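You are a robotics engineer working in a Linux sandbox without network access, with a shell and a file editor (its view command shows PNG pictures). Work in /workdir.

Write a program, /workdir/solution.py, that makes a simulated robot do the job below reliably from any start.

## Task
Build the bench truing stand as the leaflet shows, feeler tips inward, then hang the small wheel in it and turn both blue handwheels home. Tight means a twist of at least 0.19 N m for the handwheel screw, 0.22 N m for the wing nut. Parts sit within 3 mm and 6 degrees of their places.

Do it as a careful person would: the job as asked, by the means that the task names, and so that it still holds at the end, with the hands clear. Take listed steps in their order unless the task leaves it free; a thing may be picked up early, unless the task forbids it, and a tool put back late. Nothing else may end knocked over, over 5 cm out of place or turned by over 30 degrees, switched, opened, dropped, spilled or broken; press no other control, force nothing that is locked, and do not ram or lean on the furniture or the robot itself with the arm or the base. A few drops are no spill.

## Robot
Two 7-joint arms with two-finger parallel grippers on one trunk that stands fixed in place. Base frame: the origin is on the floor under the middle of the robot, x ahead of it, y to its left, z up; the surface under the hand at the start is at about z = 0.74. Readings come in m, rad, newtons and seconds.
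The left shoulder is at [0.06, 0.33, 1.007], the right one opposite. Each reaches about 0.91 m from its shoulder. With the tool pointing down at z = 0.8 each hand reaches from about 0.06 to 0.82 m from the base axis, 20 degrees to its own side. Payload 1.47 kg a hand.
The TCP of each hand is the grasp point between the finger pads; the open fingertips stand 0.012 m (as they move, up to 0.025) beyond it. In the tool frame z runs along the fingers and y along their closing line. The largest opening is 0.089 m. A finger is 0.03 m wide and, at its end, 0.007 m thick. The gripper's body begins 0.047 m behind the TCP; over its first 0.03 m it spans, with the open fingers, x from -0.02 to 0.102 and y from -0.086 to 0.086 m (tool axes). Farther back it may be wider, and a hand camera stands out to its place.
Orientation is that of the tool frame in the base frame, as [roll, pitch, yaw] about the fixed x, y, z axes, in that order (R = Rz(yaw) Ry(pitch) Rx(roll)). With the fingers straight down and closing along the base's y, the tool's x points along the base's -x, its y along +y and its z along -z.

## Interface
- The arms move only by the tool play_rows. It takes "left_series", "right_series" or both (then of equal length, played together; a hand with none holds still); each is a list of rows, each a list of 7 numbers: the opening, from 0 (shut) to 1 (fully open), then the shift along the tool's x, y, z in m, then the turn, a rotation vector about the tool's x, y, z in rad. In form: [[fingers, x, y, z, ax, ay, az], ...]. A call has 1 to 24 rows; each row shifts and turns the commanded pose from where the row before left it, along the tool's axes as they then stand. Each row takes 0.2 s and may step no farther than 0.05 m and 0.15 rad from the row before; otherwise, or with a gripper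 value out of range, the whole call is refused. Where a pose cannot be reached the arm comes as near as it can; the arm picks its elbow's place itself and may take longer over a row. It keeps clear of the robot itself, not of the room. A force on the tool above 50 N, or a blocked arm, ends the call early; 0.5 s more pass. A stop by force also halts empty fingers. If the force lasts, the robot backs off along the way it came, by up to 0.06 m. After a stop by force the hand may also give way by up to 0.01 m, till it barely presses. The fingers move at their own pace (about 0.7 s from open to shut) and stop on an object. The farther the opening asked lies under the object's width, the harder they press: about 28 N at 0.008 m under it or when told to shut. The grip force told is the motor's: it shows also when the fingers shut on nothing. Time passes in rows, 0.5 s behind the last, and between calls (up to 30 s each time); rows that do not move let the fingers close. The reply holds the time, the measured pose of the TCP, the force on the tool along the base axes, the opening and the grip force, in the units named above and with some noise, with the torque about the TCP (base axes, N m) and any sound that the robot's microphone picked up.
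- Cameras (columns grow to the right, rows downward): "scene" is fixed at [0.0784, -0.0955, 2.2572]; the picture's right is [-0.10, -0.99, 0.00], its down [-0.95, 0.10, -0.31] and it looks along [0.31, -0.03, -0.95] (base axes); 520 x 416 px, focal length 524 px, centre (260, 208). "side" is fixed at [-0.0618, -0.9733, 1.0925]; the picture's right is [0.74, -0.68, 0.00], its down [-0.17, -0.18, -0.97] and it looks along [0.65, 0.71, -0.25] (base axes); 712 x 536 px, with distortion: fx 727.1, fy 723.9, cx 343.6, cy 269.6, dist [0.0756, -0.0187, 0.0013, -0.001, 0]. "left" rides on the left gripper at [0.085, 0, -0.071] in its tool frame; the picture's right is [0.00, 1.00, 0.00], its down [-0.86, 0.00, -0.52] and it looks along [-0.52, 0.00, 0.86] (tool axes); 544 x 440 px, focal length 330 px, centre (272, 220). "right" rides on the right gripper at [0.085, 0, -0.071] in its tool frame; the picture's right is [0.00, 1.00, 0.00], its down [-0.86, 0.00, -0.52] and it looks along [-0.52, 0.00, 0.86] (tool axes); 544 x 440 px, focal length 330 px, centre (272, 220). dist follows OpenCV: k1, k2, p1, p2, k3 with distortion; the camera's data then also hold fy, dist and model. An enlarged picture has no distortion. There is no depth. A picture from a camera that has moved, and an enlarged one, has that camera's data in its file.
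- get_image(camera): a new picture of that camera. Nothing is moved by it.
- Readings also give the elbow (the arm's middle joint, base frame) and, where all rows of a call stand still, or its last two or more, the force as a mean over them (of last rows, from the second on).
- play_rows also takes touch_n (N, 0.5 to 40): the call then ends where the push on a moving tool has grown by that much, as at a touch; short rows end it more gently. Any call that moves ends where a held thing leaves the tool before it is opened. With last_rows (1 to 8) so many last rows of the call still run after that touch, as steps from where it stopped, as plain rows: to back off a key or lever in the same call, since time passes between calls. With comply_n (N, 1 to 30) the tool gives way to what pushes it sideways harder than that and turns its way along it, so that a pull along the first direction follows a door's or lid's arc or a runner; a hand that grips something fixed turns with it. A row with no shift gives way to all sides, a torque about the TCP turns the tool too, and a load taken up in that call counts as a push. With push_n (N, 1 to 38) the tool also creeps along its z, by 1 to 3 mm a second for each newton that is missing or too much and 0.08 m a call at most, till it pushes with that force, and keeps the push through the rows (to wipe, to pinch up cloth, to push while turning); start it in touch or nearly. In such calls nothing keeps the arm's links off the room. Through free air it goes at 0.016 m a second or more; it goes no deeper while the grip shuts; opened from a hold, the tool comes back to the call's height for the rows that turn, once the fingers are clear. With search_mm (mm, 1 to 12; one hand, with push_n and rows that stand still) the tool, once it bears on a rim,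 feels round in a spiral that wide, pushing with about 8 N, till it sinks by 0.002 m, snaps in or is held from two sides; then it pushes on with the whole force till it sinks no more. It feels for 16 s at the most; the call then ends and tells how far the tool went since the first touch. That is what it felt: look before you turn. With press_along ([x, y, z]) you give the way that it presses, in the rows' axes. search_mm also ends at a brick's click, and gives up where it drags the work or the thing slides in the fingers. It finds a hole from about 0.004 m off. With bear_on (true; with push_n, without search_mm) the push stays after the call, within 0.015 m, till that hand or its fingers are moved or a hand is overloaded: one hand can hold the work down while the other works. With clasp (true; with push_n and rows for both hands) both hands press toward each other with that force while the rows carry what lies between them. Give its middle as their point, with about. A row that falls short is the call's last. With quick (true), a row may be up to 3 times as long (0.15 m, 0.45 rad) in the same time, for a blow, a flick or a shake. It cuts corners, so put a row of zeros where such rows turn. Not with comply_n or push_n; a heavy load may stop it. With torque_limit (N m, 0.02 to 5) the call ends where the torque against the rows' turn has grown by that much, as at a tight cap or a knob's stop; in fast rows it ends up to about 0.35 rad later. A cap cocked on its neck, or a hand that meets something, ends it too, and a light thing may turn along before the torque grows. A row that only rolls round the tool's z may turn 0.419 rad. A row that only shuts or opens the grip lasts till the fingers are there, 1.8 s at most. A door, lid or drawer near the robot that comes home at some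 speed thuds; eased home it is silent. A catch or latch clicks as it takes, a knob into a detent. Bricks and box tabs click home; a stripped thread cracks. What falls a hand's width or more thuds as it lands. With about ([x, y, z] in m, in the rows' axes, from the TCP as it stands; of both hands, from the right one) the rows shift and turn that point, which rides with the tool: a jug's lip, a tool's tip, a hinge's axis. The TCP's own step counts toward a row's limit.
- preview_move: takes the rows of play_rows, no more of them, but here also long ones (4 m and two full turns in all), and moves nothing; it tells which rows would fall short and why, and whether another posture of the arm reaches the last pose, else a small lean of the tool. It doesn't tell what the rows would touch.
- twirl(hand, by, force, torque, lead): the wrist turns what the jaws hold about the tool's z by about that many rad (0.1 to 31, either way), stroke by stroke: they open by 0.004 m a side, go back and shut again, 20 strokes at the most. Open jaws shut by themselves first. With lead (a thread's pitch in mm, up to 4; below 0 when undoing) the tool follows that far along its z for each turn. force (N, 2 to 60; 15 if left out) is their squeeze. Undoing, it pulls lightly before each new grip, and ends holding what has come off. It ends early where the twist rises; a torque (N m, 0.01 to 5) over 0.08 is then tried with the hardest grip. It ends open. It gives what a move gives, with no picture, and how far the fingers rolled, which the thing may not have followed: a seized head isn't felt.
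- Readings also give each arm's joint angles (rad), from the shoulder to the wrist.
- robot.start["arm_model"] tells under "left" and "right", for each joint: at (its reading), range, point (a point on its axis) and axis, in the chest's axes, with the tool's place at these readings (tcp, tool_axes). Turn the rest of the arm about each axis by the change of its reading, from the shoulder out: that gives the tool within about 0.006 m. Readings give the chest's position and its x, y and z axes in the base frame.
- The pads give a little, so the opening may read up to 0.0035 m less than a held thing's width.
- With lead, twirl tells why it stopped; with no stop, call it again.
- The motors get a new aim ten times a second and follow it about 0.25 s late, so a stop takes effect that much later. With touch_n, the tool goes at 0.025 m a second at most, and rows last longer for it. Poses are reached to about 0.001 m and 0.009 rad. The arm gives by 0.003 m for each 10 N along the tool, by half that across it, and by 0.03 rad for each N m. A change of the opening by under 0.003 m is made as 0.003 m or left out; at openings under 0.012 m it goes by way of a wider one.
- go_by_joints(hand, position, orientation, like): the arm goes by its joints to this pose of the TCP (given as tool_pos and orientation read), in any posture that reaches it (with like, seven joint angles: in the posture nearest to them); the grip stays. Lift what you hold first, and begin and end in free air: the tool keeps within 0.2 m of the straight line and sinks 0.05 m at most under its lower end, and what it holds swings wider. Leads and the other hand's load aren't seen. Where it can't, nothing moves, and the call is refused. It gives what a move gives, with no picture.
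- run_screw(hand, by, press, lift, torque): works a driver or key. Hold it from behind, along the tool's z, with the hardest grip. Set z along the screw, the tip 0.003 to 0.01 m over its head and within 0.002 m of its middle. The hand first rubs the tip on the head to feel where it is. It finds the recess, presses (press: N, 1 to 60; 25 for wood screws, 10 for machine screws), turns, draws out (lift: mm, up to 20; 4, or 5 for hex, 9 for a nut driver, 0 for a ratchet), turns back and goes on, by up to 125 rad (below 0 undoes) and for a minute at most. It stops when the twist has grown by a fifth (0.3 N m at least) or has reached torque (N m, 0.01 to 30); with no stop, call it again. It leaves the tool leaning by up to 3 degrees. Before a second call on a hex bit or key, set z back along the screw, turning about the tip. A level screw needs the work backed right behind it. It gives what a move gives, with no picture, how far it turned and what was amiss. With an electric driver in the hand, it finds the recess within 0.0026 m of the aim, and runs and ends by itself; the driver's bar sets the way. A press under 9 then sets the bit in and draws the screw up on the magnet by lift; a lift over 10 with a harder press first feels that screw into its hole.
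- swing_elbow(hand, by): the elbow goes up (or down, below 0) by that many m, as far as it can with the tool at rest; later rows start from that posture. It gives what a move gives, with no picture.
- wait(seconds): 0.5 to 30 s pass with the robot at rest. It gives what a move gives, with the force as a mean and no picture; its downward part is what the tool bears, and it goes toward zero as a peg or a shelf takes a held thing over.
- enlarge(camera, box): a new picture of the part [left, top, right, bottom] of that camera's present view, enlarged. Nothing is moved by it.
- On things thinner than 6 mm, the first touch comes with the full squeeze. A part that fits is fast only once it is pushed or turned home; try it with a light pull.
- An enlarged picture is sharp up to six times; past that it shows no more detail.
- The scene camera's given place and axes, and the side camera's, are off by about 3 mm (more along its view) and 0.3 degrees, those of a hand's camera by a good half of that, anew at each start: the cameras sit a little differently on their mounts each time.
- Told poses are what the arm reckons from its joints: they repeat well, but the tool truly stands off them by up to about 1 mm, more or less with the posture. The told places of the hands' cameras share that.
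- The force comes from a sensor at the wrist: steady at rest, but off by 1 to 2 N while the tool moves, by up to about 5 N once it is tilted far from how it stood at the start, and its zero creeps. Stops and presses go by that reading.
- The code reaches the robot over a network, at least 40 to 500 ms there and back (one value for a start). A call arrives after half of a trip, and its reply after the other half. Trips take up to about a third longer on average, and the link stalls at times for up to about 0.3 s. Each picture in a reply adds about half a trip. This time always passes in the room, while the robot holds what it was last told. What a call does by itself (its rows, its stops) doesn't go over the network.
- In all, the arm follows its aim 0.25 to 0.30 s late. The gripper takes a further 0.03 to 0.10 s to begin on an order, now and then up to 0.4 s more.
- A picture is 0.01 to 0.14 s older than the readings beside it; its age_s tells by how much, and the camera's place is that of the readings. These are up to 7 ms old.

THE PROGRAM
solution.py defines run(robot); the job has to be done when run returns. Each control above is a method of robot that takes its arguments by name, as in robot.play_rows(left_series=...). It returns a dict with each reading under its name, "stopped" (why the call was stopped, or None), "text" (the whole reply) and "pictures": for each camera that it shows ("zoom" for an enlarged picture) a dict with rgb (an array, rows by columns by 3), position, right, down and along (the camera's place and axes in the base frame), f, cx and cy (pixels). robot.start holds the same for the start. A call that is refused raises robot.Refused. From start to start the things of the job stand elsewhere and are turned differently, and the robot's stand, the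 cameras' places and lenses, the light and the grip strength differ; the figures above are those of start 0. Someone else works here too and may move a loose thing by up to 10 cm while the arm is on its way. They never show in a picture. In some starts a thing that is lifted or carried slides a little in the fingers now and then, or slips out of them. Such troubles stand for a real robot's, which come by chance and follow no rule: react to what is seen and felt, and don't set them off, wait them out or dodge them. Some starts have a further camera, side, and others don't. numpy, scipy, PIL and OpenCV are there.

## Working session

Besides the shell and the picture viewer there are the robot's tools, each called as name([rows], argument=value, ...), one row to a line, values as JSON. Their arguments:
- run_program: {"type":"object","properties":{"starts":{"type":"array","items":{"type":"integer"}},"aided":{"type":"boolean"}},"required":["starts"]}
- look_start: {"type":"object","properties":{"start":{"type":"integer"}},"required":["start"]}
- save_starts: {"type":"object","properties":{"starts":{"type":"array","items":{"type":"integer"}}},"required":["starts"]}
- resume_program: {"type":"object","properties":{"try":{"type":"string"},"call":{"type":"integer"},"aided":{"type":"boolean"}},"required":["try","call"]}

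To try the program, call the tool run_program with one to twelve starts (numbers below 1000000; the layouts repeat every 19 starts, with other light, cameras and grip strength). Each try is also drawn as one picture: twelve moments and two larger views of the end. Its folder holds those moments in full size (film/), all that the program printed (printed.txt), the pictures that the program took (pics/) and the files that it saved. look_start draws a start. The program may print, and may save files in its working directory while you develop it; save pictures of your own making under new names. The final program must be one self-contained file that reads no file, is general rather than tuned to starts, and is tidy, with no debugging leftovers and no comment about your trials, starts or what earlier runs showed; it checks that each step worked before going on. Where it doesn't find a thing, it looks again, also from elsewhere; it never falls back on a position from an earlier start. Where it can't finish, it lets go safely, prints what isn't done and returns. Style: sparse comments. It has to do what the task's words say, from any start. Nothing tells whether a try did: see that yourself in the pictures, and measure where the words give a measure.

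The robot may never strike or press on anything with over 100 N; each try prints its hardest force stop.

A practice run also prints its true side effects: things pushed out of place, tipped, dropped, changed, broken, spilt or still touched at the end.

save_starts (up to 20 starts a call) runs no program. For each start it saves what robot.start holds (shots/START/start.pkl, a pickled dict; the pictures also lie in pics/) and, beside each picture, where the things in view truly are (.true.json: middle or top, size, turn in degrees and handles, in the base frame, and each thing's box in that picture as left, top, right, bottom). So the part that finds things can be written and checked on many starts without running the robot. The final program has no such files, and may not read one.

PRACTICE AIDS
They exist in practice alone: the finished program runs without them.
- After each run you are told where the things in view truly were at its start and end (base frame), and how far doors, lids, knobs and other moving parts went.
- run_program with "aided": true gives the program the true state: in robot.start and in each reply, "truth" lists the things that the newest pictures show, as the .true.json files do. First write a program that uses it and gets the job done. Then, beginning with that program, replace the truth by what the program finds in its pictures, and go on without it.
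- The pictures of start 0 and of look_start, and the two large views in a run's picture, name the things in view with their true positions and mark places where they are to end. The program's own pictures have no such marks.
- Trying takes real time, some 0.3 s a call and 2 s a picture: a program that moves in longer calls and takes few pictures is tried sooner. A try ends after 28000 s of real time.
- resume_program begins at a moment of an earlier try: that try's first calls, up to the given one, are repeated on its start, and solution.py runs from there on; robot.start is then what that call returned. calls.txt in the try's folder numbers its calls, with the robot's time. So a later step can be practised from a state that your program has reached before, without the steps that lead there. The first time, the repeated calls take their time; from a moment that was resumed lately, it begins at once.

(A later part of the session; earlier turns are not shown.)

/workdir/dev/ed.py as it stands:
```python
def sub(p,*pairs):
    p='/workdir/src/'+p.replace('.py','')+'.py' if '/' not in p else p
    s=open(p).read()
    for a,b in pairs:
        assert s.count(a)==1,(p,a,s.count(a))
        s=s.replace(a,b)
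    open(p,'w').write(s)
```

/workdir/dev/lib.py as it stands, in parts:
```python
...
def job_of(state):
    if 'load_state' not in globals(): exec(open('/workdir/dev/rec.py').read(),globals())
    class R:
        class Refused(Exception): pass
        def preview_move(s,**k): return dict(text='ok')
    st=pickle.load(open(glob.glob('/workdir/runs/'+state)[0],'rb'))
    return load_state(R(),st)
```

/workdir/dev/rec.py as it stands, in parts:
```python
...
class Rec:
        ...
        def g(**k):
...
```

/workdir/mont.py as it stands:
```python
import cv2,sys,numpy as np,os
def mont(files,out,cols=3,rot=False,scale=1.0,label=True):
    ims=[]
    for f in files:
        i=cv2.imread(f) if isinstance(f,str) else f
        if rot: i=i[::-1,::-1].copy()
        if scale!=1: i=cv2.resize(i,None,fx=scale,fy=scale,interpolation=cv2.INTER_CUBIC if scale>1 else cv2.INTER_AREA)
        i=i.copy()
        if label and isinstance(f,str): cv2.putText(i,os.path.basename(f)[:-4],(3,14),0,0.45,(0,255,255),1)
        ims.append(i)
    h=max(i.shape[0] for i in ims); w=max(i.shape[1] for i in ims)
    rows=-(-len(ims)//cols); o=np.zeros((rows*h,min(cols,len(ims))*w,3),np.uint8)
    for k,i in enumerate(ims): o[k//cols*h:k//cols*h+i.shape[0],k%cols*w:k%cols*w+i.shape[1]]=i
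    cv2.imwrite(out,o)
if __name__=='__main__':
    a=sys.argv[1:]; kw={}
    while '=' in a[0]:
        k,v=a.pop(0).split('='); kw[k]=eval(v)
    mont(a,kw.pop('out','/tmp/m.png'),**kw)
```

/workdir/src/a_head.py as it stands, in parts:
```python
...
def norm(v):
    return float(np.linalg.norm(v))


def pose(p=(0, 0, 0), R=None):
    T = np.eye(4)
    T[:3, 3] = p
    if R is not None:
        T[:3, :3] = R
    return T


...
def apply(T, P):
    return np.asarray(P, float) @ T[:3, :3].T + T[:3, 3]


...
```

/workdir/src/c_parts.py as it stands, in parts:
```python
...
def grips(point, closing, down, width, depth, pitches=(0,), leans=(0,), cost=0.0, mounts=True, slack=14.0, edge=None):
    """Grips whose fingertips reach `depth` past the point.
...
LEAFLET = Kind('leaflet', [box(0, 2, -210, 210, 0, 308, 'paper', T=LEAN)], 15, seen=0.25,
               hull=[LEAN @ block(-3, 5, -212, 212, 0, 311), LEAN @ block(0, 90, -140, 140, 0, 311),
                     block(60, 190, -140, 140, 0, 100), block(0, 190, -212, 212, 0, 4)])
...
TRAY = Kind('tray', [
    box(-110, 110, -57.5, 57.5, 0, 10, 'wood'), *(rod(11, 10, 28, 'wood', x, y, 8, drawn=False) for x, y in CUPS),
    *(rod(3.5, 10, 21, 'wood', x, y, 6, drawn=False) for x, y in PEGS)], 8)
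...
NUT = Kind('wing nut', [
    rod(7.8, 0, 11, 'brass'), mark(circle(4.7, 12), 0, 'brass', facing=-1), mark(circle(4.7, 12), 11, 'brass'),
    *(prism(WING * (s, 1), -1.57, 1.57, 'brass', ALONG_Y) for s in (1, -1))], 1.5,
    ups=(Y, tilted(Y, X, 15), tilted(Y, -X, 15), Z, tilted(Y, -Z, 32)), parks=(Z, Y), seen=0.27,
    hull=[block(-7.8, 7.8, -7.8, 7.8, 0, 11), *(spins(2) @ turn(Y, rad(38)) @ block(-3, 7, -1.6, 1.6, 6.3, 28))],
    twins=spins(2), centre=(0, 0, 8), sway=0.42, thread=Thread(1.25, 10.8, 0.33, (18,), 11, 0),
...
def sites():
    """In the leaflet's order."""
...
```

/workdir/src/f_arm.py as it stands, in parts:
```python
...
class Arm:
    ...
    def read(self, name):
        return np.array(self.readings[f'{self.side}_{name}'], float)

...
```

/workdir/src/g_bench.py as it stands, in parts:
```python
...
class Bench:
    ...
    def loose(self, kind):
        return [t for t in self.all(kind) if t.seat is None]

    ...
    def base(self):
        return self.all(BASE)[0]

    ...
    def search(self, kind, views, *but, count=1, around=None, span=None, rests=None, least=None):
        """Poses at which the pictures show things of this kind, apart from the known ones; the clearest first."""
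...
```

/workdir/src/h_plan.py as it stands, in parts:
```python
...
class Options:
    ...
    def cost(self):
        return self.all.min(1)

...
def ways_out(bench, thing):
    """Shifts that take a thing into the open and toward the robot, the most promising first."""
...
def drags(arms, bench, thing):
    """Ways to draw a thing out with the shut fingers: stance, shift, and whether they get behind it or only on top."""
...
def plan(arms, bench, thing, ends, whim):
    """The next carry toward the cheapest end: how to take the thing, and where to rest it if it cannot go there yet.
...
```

```bash
cd /workdir/dev && cat lib.py | head -40; head -2 ../runs/048_start145/log.txt | cut -c1-150; ls ../runs/048_start145/state*; cat > t_tmp.py <<'EOF'
from lib import *
S=pickle.load(open('/workdir/runs/048_start145/shots.pkl','rb'))
job=job_of('048_start145/state_8_*')
b=job.bench; print('back',b.back)
for t in b.things:
    if t.kind in (NUT,LEAFLET,TRAY): print(t.kind.name,t.middle,t.known, apply(t.pose,t.kind.shape.corners)[:,0].max())
n=[t for t in b.loose(NUT)][0]; print(n.top, len(ways_out(b,n)))
EOF
python3 t_tmp.py
```

```text
import sys,glob,pickle,json,time
sys.path.insert(0,'/workdir'); sys.path.insert(0,'/workdir/dev')
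for f in sorted(glob.glob('/workdir/src/[a-z]_*.py')): exec(compile(open(f).read(),f,'exec'))
from mont import mont
np.set_printoptions(precision=2,suppress=True,linewidth=170)
def tool_of(rd,h): return pose(1000*np.array(rd[h+'_tool_pos']),Rotation.from_euler('xyz',rd[h+'_orientation']).as_matrix())
def load_shots(run):
    run=glob.glob(f'/workdir/runs/{run}*')[0]
    S=pickle.load(open(run+'/shots.pkl','rb'))
    fs=[f for f in sorted(glob.glob(run+'/pics/*.png'),key=lambda f:int(f.split('/')[-1].split('_')[0])) if not f.split('/')[-1].startswith('000_')]
    fs=fs[len(fs)-len(S):] if len(fs)>=len(S) else fs
    for s,f in zip(S,fs): s['pic']['rgb']=cv2.imread(f)[:,:,::-1].copy(); s['file']=f
    return S
def view_of(s,mount=MOUNT,white=(1,1,1)): return View(s['pic'],s['cam'],mount,white,1000*s['rd'][s['cam']+'_finger_gap'])
def overlay(view,items,others=(),k=1,gamma=0.8):
    im=(255*np.clip(view.image/255,0,1)**gamma).astype(np.uint8)[:,:,::-1]
    im=cv2.resize(im,None,fx=k,fy=k,interpolation=cv2.INTER_CUBIC)
    for sh,T in items:
        i,o=visible_edges(sh,T,view,[x for x in list(items)+list(others) if x[1] is not T]+view.blocks)
        for (u,v),oo in zip(view.project(apply(T,sh.points[i])),o):
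            cv2.circle(im,(int((u*k-.5)*8),int((v*k-.5)*8)),7,(255,0,255) if oo else (255,255,0),-1,cv2.LINE_AA,3)
    return im

def calibrated(S,n=7):
    W={h:white_of([s['pic'] for s in S[:n] if s['cam']==h]) for h in('left','right')}
    m=adjust([],[view_of(s,MOUNT,W[s['cam']]) for s in S[:n]],dict(left=MOUNT,right=MOUNT))
    return {h:(m[h],W[h]) for h in W}
def truth_of(start):
    from show_truth import truth
    return truth(start%19)
def job_of(state):
    if 'load_state' not in globals(): exec(open('/workdir/dev/rec.py').read(),globals())
    class R:
        class Refused(Exception): pass
        def preview_move(s,**k): return dict(text='ok')
    st=pickle.load(open(glob.glob('/workdir/runs/'+state)[0],'rb'))
    return load_state(R(),st)
[15 18s] pegs [0.89 0.88 0.83 0.04 0.04 0.03]
[15 18s] stock [] 897.43 [('bas', 558, 17, 763), ('lea', 783, 41, 873), ('tra', 631, -345, 754), ('gau', 435, -450, 751), ('upr', 602, 256, 823), ('up
../runs/048_start145/state_0_15.pkl
../runs/048_start145/state_1_41.pkl
../runs/048_start145/state_2_72.pkl
../runs/048_start145/state_3_93.pkl
../runs/048_start145/state_4_128.pkl
../runs/048_start145/state_5_158.pkl
../runs/048_start145/state_6_188.pkl
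../runs/048_start145/state_7_307.pkl
../runs/048_start145/state_8_523.pkl
../runs/048_start145/state_trouble_401.pkl
../runs/048_start145/state_trouble_523.pkl
../runs/048_start145/state_trouble_526.pkl
../runs/048_start145/state_trouble_528.pkl
../runs/048_start145/state_trouble_530.pkl
../runs/048_start145/state_trouble_532.pkl
../runs/048_start145/state_trouble_534.pkl
../runs/048_start145/state_trouble_536.pkl
../runs/048_start145/state_trouble_538.pkl
../runs/048_start145/state_trouble_540.pkl
back 897.4303011454336
leaflet [782.61  40.94 872.52] True 863.2512238204513
tray [ 631.15 -344.85  753.95] True 741.4277062624578
wing nut [620.32 165.86 784.9 ] True 628.1133587333012
wing nut [ 619.09 -134.14  784.85] True 627.6185169960827
wing nut [ 885.38 -289.78  747.07] True 897.2648007569035
[ 883.01 -290.13  758.07] 14
```

```bash
cd /workdir/dev && cat > t_tmp.py <<'EOF'
from ed import sub
sub('c_parts', ("""    + grips((0, 0, 17.4), X, -Y, 39.6, 6.9, (0, -10, 10, -20, 20, -30, 30), cost=1, mounts=False, slack=8, edge=9)
""", """    + grips((0, 0, 17.4), X, -Y, 39.6, 6.9, (0, -10, -20, -30), cost=1, mounts=False, slack=8, edge=9)
    + grips((0, 0, 17.4), X, -Y, 39.6, 6.9, (10, 20, 30), cost=1, mounts=False, slack=8, edge=11.5)
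"""), ("(20, 40, 60), slack=0, edge=15.3)", "(20, 40, 55, 70), slack=0, edge=15.3)"))
EOF
python3 t_tmp.py; cat > t_tmp.py <<'EOF'
from lib import *
job=job_of('048_start145/state_8_*')
b=job.bench
n=[t for t in b.loose(NUT)][0]
for k,(s,w,beh) in enumerate(drags(job.arms,b,n)):
    print(s.arm.side,s.tool[:3,2],s.tool[:3,0],w,beh)
    if k>3: break
print([(i,g.pose[:3,2].round(2)) for i,g in enumerate(NUT.grips)][26:30])
# which grip does the planner take, before and after
import collections
for st in sorted(glob.glob('/workdir/runs/048_start*/state_[678]_*')):
    job=job_of(st.split('runs/')[1]); b=job.bench; k=int(st.split('_')[-2]); site=job.sites[k]; goal=(b.base.pose@site.seat)[:3,3]
    t=sorted(b.loose(NUT),key=lambda t: norm(t.middle-goal)+500*t.at_home)[0]
    if not t.known: continue
    ends=job.ends(site,t); c=plan(job.arms,b,t,np.array([o.cost[0] for o in ends]),0)
    import re
    L=open(st.rsplit('/',1)[0]+'/log.txt').read(); m=re.search(r'=== site %d\n(?:.*\n)*?.*plan wing nut (\w+ \d+)'%k,L)
    print(st.split('start')[1][:12],c and (c[0].arm.side,NUT.grips.index(c[0].grip)),'was',m and m.group(1),end=' | ')
EOF
time python3 t_tmp.py
```

```text
right [ 0.81  0.47 -0.34] [0.3  0.17 0.94] [-55.   0.   0.] False
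right [ 0.81  0.47 -0.34] [0.3  0.17 0.94] [-47.63 -27.5    0.  ] False
right [ 0.81  0.47 -0.34] [0.3  0.17 0.94] [-47.63  27.5    0.  ] False
right [ 0.81  0.47 -0.34] [0.3  0.17 0.94] [-27.5   47.63   0.  ] False
right [ 0.81  0.47 -0.34] [0.3  0.17 0.94] [-27.5  -47.63   0.  ] False
[(26, array([ 0.  , -0.94, -0.34])), (27, array([ 0.  , -0.94, -0.34])), (28, array([ 0.  , -0.87, -0.5 ])), (29, array([ 0.  , -0.87, -0.5 ]))]
118/state_6_ ('left', 41) was left 41 | 118/state_7_ ('right', 2) was right 2 | 118/state_8_ ('right', 3) was right 29 | 131/state_6_ ('right', 24) was right 20 | 131/state_7_ ('right', 3) was right 3 | 131/state_8_ ('right', 3) was right 3 | 135/state_6_ ('right', 3) was right 3 | 135/state_7_ ('left', 3) was left 3 | 135/state_8_ ('right', 3) was right 3 | 140/state_6_ ('right', 2) was right 2 | 140/state_7_ ('right', 66) was right 66 | 140/state_8_ ('right', 3) was right 29 | 141/state_6_ ('right', 49) was right 49 | 141/state_7_ None was right 29 | 141/state_8_ None was left 43 | 144/state_6_ ('right', 3) was right 3 | 144/state_7_ ('right', 3) was right 3 | 144/state_8_ ('right', 3) was right 29 | 145/state_6_ ('right', 56) was right 56 | 145/state_7_ ('right', 26) was right 28 | 145/state_8_ None was None | 146/state_6_ ('right', 53) was right 53 | 146/state_7_ ('right', 3) was right 29 | 146/state_8_ ('right', 3) was right 29 | 149/state_6_ ('right', 64) was right 64 | 149/state_7_ ('right', 3) was right 29 | 149/state_8_ ('right', 50) was right 50 | 151/state_6_ ('right', 3) was right 3 | 151/state_7_ ('right', 3) was right 3 | 151/state_8_ ('right', 3) was right 3 | 165/state_6_ ('right', 53) was right 53 | 165/state_7_ ('right', 3) was right 29 | 165/state_8_ ('right', 3) was right 29 | 184/state_6_ ('right', 53) was right 53 | 184/state_7_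 ('right', 3) was right 29 | 184/state_8_ ('right', 3) was right 29 | 
real	1m43.892s
user	1m38.009s
sys	0m4.933s
```

```bash
cd /workdir && cp dev/final_047.py solution.py && wc -l solution.py && ls src dev | head -100 && python3 final.py --help 2>/dev/null | head -5; cat final.py
```

```text
2440 solution.py
dev:
both.sh
calib.py
conf.json
ed.py
final_047.py
lib.py
models0.py
par.sh
rec.py
rect.py
src_bak_028
src_bak_037
src_bak_038
src_bak_039
src_bak_041
src_bak_046
stock
stock2
t_35.py
t_adj.py
t_calls.py
t_chain.py
t_cmd.py
t_crop.py
t_dbg.py
t_dbg2.py
t_dbg3.py
t_drops.py
t_end.py
t_false.py
t_fe.py
t_held.py
t_held2.py
t_held3.py
t_hit.py
t_hops.py
t_leaf.py
t_map.py
t_maps.py
t_mc.py
t_mnt.py
t_moved.py
t_nut.py
t_picks.py
t_plan.py
t_plan2.py
t_r1.py
t_r2.py
t_seek.py
t_seek2.py
t_stand.py
t_stock.py
t_stock2.py
t_str.py
t_swing.py
t_tilt.py
t_tip.py
t_tmp.py
t_trav.py
t_way.py
t_way2.py
x1.py
x10.py
x11.py
x12.py
x13.py
x14.py
x2.py
x3.py
x4.py
x5.py
x6.py
x7.py
x8.py
x9.py

src:
a_head.py
b_shape.py
c_hand.py
c_parts.py
d_vision.py
d_wfit.py
e_chain.py
f_arm.py
g_bench.py
h_plan.py
i_job.py
2441 lines
unused def run
undefined []
import ast, glob, re
src = '\n\n\n'.join(open(f).read().strip('\n') for f in sorted(glob.glob('/workdir/src/[a-z]_*.py'))) + '\n'
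for old, new in [
    ("        if not self.bench.things:\n            self.take_stock()\n", "        self.take_stock()\n"),
    ("            if not site.done:\n                checkpoint(self, site)\n", ""),
    ("        met = arm.touch(moved(arm.aim, ((tool - arm.aim)", "        arm.touch(moved(arm.aim, ((tool - arm.aim)"),
    ("        change = inv(pads) @ thing.pose @ inv(view.tool @ arm.grip) @ pads\n", ""),
    ("            note('stuck', arm.force)\n", "            pass\n"),
]:
    assert src.count(old) == 1, old
    src = src.replace(old, new)
drop = set()
for n in ast.walk(ast.parse(src)):
    if isinstance(n, ast.Expr) and isinstance(n.value, ast.Call) and getattr(n.value.func, 'id', '') in ('note', 'checkpoint'):
        drop |= set(range(n.lineno, n.end_lineno + 1))
src = ''.join(l for i, l in enumerate(src.splitlines(True), 1) if i not in drop)
src = re.sub(r'\n{4,}', '\n\n\n', src)
tree = ast.parse(src)
open('/workdir/solution.py', 'w').write(src)
print(len(src.splitlines()), 'lines')
for i, l in enumerate(src.splitlines(), 1):
    if len(l) > 120: print('long', i, len(l), l.strip()[:70])
import builtins, collections
loads = collections.Counter(n.id for n in ast.walk(tree) if isinstance(n, ast.Name) and isinstance(n.ctx, ast.Load))
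attrs = collections.Counter(n.attr for n in ast.walk(tree) if isinstance(n, ast.Attribute) and isinstance(n.ctx, ast.Load))
stored = set()
for n in ast.walk(tree):
    if isinstance(n, (ast.FunctionDef, ast.ClassDef)):
        stored.add(n.name)
        if not loads[n.name] and not attrs[n.name] and not n.name.startswith('__'): print('unused def', n.name)
    if isinstance(n, ast.Attribute) and isinstance(n.ctx, ast.Store) and not attrs[n.attr]: print('unused attr', n.attr, n.lineno)
    if isinstance(n, ast.Name) and isinstance(n.ctx, ast.Store): stored.add(n.id)
    if isinstance(n, ast.arg): stored.add(n.arg)
    if isinstance(n, ast.ExceptHandler) and n.name: stored.add(n.name)
    if isinstance(n, ast.alias):
        stored.add(n.asname or n.name)
        if not loads[n.asname or n.name]: print('unused import', n.name)
    if isinstance(n, ast.FunctionDef):
        used = {m.id for m in ast.walk(n) if isinstance(m, ast.Name) and isinstance(m.ctx, ast.Load)}
        made = {m.id for m in ast.walk(n) if isinstance(m, ast.Name) and isinstance(m.ctx, ast.Store)} | {a.arg for a in n.args.args + n.args.kwonlyargs}
        for v in made - used - {'_', 'self'}: print('unused local', n.name, v)
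for n in tree.body:
    if isinstance(n, ast.Assign):
        for m in ast.walk(n):
            if isinstance(m, ast.Name) and isinstance(m.ctx, ast.Store) and not loads[m.id]: print('unused global', m.id)
print('undefined', [k for k in loads if k not in stored and not hasattr(builtins, k)])
```

```bash
cd /workdir && diff dev/final_047.py solution.py; cp solution.py dev/final_049_candidate.py; cp dev/final_047.py solution.py; cmp solution.py dev/final_047.py && echo restored; cat dev/rec.py; ls -d tries/048* 2>/dev/null | head -3; ls; cat lg
```

```text
465c465,466
<     + grips((0, 0, 17.4), X, -Y, 39.6, 6.9, (0, -10, 10, -20, 20, -30, 30), cost=1, mounts=False, slack=8, edge=9)
---
>     + grips((0, 0, 17.4), X, -Y, 39.6, 6.9, (0, -10, -20, -30), cost=1, mounts=False, slack=8, edge=9)
>     + grips((0, 0, 17.4), X, -Y, 39.6, 6.9, (10, 20, 30), cost=1, mounts=False, slack=8, edge=11.5)
504c505
<             + grips((0, 0, 0), Y, -Z, 0, 0, (20, 40, 60), slack=0, edge=15.3))
---
>             + grips((0, 0, 0), Y, -Z, 0, 0, (20, 40, 55, 70), slack=0, edge=15.3))
restored
import pickle,time,os,sys,traceback,json,glob
np.set_printoptions(precision=2,suppress=True,linewidth=200)
DEV=json.load(open('/workdir/dev/conf.json'))
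class Rec:
    def __init__(s,robot):
        s.robot=robot; s.start=robot.start; s.Refused=robot.Refused; s.n=0; s.t=0; s.truth=None; s.rd={k:v for k,v in robot.start.items() if k!='pictures'}; s.shots=[]; s.calls=[]
    def __getattr__(s,name):
        f=getattr(s.robot,name)
        def g(**k):
            s.n+=1; r=f(**k); s.t=r.get('t',s.t)
            s.rd.update({a:b for a,b in r.items() if a!='pictures'})
            s.calls.append(dict(n=s.n,name=name,k=k,stopped=r.get('stopped'),rd={a:b for a,b in r.items() if a.startswith(('left','right')) or a=='t'}))
            if s.n%10==0 or r.get('stopped'): pickle.dump(s.calls,open('calls.pkl','wb'))
            ex={a:b for a,b in r.items() if not a.startswith(('left','right','chest','pictures','text','stopped','truth')) and a!='t' and name not in('preview_move','enlarge','get_image') and 'since the first' not in a and 'stops so far' not in a}
            st=(r.get('stopped') or '').replace('the force on the tool changed by as much as was asked','touch').split('; the commanded')[0]
            if (st and 'touch' not in st) or ex or name=='twirl' or 'search_mm' in k: note('  reply',name,st[:140],ex or '',[l for l in r['text'].split('\n') if not l.startswith(('left','right','chest','t:','stopped in'))] if name=='twirl' else '')
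            if name=='preview_move' and 'fall short' in r['text']: note('  preview',r['text'][:300].replace('\n',' '),np.array(s.rd[list(k)[0][:-7]+'_joint angles']))
            if name in('get_image','enlarge'):
                p=list(r['pictures'].values())[0]
                s.truth=r.get('truth'); s.shots.append(dict(n=s.n,truth=s.truth,cam=k['camera'],rd={a:b for a,b in s.rd.items() if a!='arm_model'},pic={a:b for a,b in p.items() if a!='rgb'}))
                pickle.dump(s.shots,open('shots.pkl','wb'))
            return r
        return g
REC=JOB=None
NAMES={'base':'stand base','upright':'stand upright','gauge bar':'gauge bar','washer':'stud washer','wing nut':'wing nut','feeler':'rim feeler','handwheel':'handwheel screw','wheel':'small spoked wheel'}
def overlay(view,items,gamma=0.8):
    im=np.ascontiguousarray((255*np.clip(view.image/255,0,1)**gamma).astype(np.uint8)[:,:,::-1])
    for sh,T in items:
        i,o=visible_edges(sh,T,view,[x for x in items if x[1] is not T]+view.blocks)
        for (u,v),oo in zip(view.project(apply(T,sh.points[i])),o):
            cv2.circle(im,(int((u-.5)*8),int((v-.5)*8)),8,(255,0,255) if oo else (255,255,0),-1,cv2.LINE_AA,3)
    return im
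def note(*a,show=None):
    n,t=(REC.n,REC.t) if REC else (0,0)
    line='[%d %.0fs] '%(n,t)+' '.join('%.2f'%x if isinstance(x,(float,np.floating)) else str(x) for x in a).replace('array','')
    if REC is None: print(line); return
    if REC.truth and JOB and a[0] in('aim','set down','mounted','relocate','searched'):
        def err(k,T):
            c=apply(T,k.shape.corners); m=(c.min(0)+c.max(0))/2 if k is not BASE else apply(T,k.shape.middle)
            d=[m-1000*np.array(x['centre']) for x in REC.truth if x['name']==NAMES.get(k.name) and 'centre' in x]
            return min(d,key=norm).round(1) if d else None
        h=[x.held for x in JOB.arms if x.held]
        if a[0] in('aim','set down') and h: line+=' ERR %s'%err(h[0].kind,h[0].pose)
        elif show: k=[k for k in KIT if k.shape is show[1][-1][0]]; line+=' ERR %s'%err(k[0],show[1][-1][1]) if k else ''
        if a[0]=='aim': line+=' B %s'%err(BASE,JOB.bench.base.pose)
    open('log.txt','a').write(line+'\n')
    if show: cv2.imwrite('ov_%04d_%s.png'%(n,str(a[0]).replace(' ','')),overlay(*show))
KINDS={k.name:k for k in (BASE,LEAFLET,TRAY,UPRIGHT,BAR,WASHER,NUT,FEELER,SCREW,WHEEL,CRADLE,CHOCK)}
def dump_state(job):
    b=job.bench; ix=lambda t:None if t is None else b.things.index(t)
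    return dict(n=REC.n,back=b.back,things=[{**t.__dict__,'kind':t.kind.name} for t in b.things],sites=[{k:v for k,v in s.__dict__.items() if k in('done',)}|dict(thing=ix(s.thing)) for s in job.sites],
      arms=[{k:v for k,v in a.__dict__.items() if k not in('robot','readings','chain','held')}|dict(held=ix(a.held)) for a in job.arms],rd={k:v for k,v in job.arms[0].readings.items() if k!='pictures'})
def load_state(robot,st):
    class S: pass
    r=S(); r.start={**st['rd'],'pictures':{a['side']:a['lens'] for a in st['arms']}}
    job=Job(r); b=job.bench; b.back=st.get('back',775)
    for d in st['things']:
        t=Thing(KINDS[d['kind']],d['pose']); t.__dict__.update({k:v for k,v in d.items() if k!='kind'}); b.things.append(t)
    for s,d in zip(job.sites,st['sites']): s.__dict__.update(d); s.thing=None if d['thing'] is None else b.things[d['thing']]; s.done=d.get('done',s.thing is not None)
    for a,d in zip(job.arms,st['arms']): a.__dict__.update(d); a.robot=robot; a.held=None if d['held'] is None else b.things[d['held']]
    return job
class Enough(BaseException): pass
def checkpoint(job,site):
    k=job.sites.index(site) if isinstance(site,Site) else site
    if REC is None: return
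    note('=== site',k); pickle.dump(dump_state(job),open('state_%s_%d.pkl'%(k,REC.n),'wb'))
    if k==DEV.get('until'): raise Enough()
    if k=='trouble' and (job.failures>=DEV.get('cap',5) or REC.n>1300): print('CAPPED'); raise Enough()
def run(robot):
    global REC,JOB
    REC=Rec(robot)
    if DEV.get('state'):
        st=pickle.load(open(glob.glob('/workdir/runs/'+DEV['state'])[0],'rb')); REC.n=DEV.get('call',st['n']); st['rd'].update({k:v for k,v in robot.start.items() if k!='pictures'}); REC.rd.update(st['rd']); job=load_state(REC,st); note('resumed',st['rd']['t'],robot.start.get('t'))
    else: job=Job(REC)
    JOB=job
    for k in DEV.get('skip',[]): job.sites[k].skip=True
    try:
        exec(open('/workdir/dev/'+DEV['script']).read(),globals()|dict(job=job)) if DEV.get('script') else job.work()
        if not DEV.get('script'): job.withdraw()
    except Enough: pass
    except Exception:
        note(traceback.format_exc()); print('FAILED',traceback.format_exc().split('\n')[-2]); job.withdraw()
__pycache__
build.py
dev
final.py
lg
mm
mont.py
motion.py
pics
runs
shots
show_truth.py
solution.py
src
start0
#!/usr/bin/env python3
# lg RUN [from to] [width]
import sys,glob,re
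a=sys.argv[1:]; f=glob.glob('/workdir/runs/'+a[0].replace(':','_start')+('' if ':' in a[0] else '*')+'/log.txt')[0]
lo,hi=(int(a[1]),int(a[2])) if len(a)>2 else (0,1e9); w=int(a[3]) if len(a)>3 else 150; n=0; last=None; seen=set()
for l in open(f):
    m=re.match(r'\[(\d+) (\d+)s\] *(.*)',l)
    if m: n=int(m[1]); t=m[3]
    elif l.startswith('    ') or not l.strip(' ~^\n'): continue
    else: t=l.strip()
    t=re.sub(r" *\{'stops so far.*",'',t).strip()
    if t in('reply play_rows','reply go_by_joints','reply get_image') or t.endswith('): touch') or t.startswith(('File ','elbow')) or (n,t[:40]) in seen: continue
    seen.add((n,t[:40]))
    if not lo<=n<=hi or 'get_image' in t or 'torque grew' in t or t.startswith('stroke') and 'ALL' not in a: continue
    t=re.sub(r'(\d\.\d)\d+(?=[ \]])',r'\1',t) if 0 else t
    t=re.sub(r'\[[^\[\]]*\]',lambda x:'('+' '.join('%g'%round(float(v),1) if re.match(r'^-?[\d.]+(e.*)?$',v) else v for v in x[0][1:-1].replace(',',' ').split())+')',t).replace('reply play_rows stopped in ','').replace('it sank and bears again, or is held from two sides','sank')[:w]
    print(('' if n==last else '\n%d '%n)+t,end='; '); last=n
print()
```

```bash
cd /workdir && ls runs/048_start145/state_* && ./lg 048:145 300 620 130 | head -150
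```

```text
runs/048_start145/state_0_15.pkl
runs/048_start145/state_1_41.pkl
runs/048_start145/state_2_72.pkl
runs/048_start145/state_3_93.pkl
runs/048_start145/state_4_128.pkl
runs/048_start145/state_5_158.pkl
runs/048_start145/state_6_188.pkl
runs/048_start145/state_7_307.pkl
runs/048_start145/state_8_523.pkl
runs/048_start145/state_trouble_401.pkl
runs/048_start145/state_trouble_523.pkl
runs/048_start145/state_trouble_526.pkl
runs/048_start145/state_trouble_528.pkl
runs/048_start145/state_trouble_530.pkl
runs/048_start145/state_trouble_532.pkl
runs/048_start145/state_trouble_534.pkl
runs/048_start145/state_trouble_536.pkl
runs/048_start145/state_trouble_538.pkl
runs/048_start145/state_trouble_540.pkl

307 === site 7; plan wing nut right 28 False; 
313 relocate wing nut 0.01 (0.5 0 0) 0.23 ERR (-16.3 -49 -0.1); searched 0.01 (0.5 0 0) ERR (-16.3 -49 -0.1); 
334 review base 0.70 (); review tray 0.82 (); review wheel 0.51 (); review handwheel 0.59 (); review wing nut 0.00 [((833 -291 748))]; plan wing nut right 28 False; 
338 relocate wing nut 0.74 (-0.8 -1.5 -0) 1.18 ERR (0.7 -0.1 -0.2); 
350 gripped wing nut 23.60 (-0.2 -0.6 0.5) (-1 -0.8 1.8); 
352 plan wing nut right 28 False; 
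354 relocate wing nut 0.01 (0 -0.3 0) 0.03 ERR (-41.2 -3.4 -0.1); searched 0.01 (0 -0.3 0) ERR (-41.2 -3.4 -0.1); 
357 seek wing nut (832 -292 748) [(((875 -289 748)), ((0 1 0)))]; 
366 drag False True (-55 0 0) (-2.3 1.5 -0.2); 
372 seek wing nut (820 -289 748) [(((878 -294 747)), ((-0 0.8 -0.5)))]; 
381 drag False False (-55 0 0) (-1.2 -0.5 -5.7); 
386 seek wing nut (823 -294 747) [(((885 -290 747)), ((0 0.8 -0.5)))]; plan wing nut right 3 False; 
389 relocate wing nut 0.67 (-1.6 0 -0) 0.16 ERR (3.8 -3.7 -0.1); 
399 gripped wing nut 39.60 (0.1 0.2 -0.6) (0.4 -0.1 0.8); 
401 reply go_by_joints stopped (right hand): the held thing left the tool; TROUBLE the wing nut has left the fingers; === site trouble; 
404 seek wing nut (558 -180 846) [(((570 -139 765)), ((-0.1 1 -0.1)))]; plan wing nut left 41 False; 
411 relocate wing nut 0.60 (-3.9 1.2 1.1) 19.99 ERR (-3.2 0.4 -0.9); 
414 gripped wing nut 10.80 (0 -0 0.3) (-0.3 -0.4 0.8); 
418 held 0.84 0.81 (-1.2 -0.5 -0) (0.1 0 -0.1); 
422 set down True (7.3 8.4 9.5 11.1) (0.6 -0.5 -0.1) (0 -0.4 0.6) ERR (2.2 -2.6 -0.9); 
425 relocate wing nut 0.60 (0.2 -0.1 0) 14.99 ERR (1.6 -2.8 -0.9); plan wing nut right 3 False; 
432 relocate wing nut 0.70 (0.9 1.4 0.1) 0.39 ERR (2.5 -1.5 -0.8); 
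444 gripped wing nut 39.60 (0.1 -0.1 0.3) (0 -0.1 0.9); 
448 held 1.15 1.07 (-0.8 0.2 -0.1) (0 -0.3 -0.2); 
451 set down False (3.6 4.6 5.7 5) (0.3 0.6 -1) (-0.9 -1.7 1.9) ERR (3 -0.9 -2.1); 
454 relocate wing nut 0.33 (-1 2.5 0) 0.79 ERR (2.4 1.3 -0.9); searched 0.47 (-2.8 2 0) ERR (0.6 0.7 -0.9); plan wing nut right 0 True; 
458 relocate wing nut 0.60 (-0.2 -1.3 0) 1.53 ERR (0.4 -0.5 -0.9); 
464 gripped wing nut 4.00 (-0.6 -0.2 0.9) (0.1 0.4 0.1); 
471 held 1.41 1.32 (-1 -0.1 -0) (0 -0 -0.1); stand 0.56 (-2.1 0.3 0.5) -0.78; aim (-1.4 1 1.2) ERR (0.4 -2.1 -1.1) B (0.8 -0.9 1.5); 
473 held 1.42 1.35 (-0.3 0.4 -0) (-0 -0 0.4); stand 0.60 (-0.2 0 0.3) -0.04; aim (-0.3 0.5 -0.2) ERR (0.7 -2.2 -1.4) B (0.7 -0.9 1.3); 
477 started (0.8 1.2 -4.1) (0.3 2.9 1.7) 0.04; 
523 === site 8; TROUBLE no hand can bring the wing nut to its place; === site trouble; 
526 seek wing nut (885 -290 747) [(((885 -290 747)), ((-0 0.8 -0.5)))]; TROUBLE no hand can bring the wing nut to its place; === site trouble; 
528 seek wing nut (885 -290 747) [(((886 -290 747)), ((-0 0.8 -0.5)))]; TROUBLE no hand can bring the wing nut to its place; === site trouble; 
530 seek wing nut (886 -290 747) [(((886 -290 747)), ((-0 0.8 -0.5)))]; TROUBLE no hand can bring the wing nut to its place; === site trouble; 
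532 seek wing nut (886 -290 747) [(((886 -290 747)), ((-0 0.8 -0.5)))]; TROUBLE no hand can bring the wing nut to its place; === site trouble; 
534 seek wing nut (886 -290 747) [(((885 -290 747)), ((-0 0.8 -0.5)))]; TROUBLE no hand can bring the wing nut to its place; === site trouble; 
536 seek wing nut (885 -290 747) [(((886 -290 747)), ((-0 0.8 -0.5)))]; TROUBLE no hand can bring the wing nut to its place; === site trouble; 
538 seek wing nut (886 -290 747) [(((886 -290 747)), ((-0 0.8 -0.5)))]; TROUBLE no hand can bring the wing nut to its place; === site trouble; 
540 seek wing nut (886 -290 747) [(((886 -290 747)), ((0 0.8 -0.5)))]; TROUBLE no hand can bring the wing nut to its place; === site trouble; 
```

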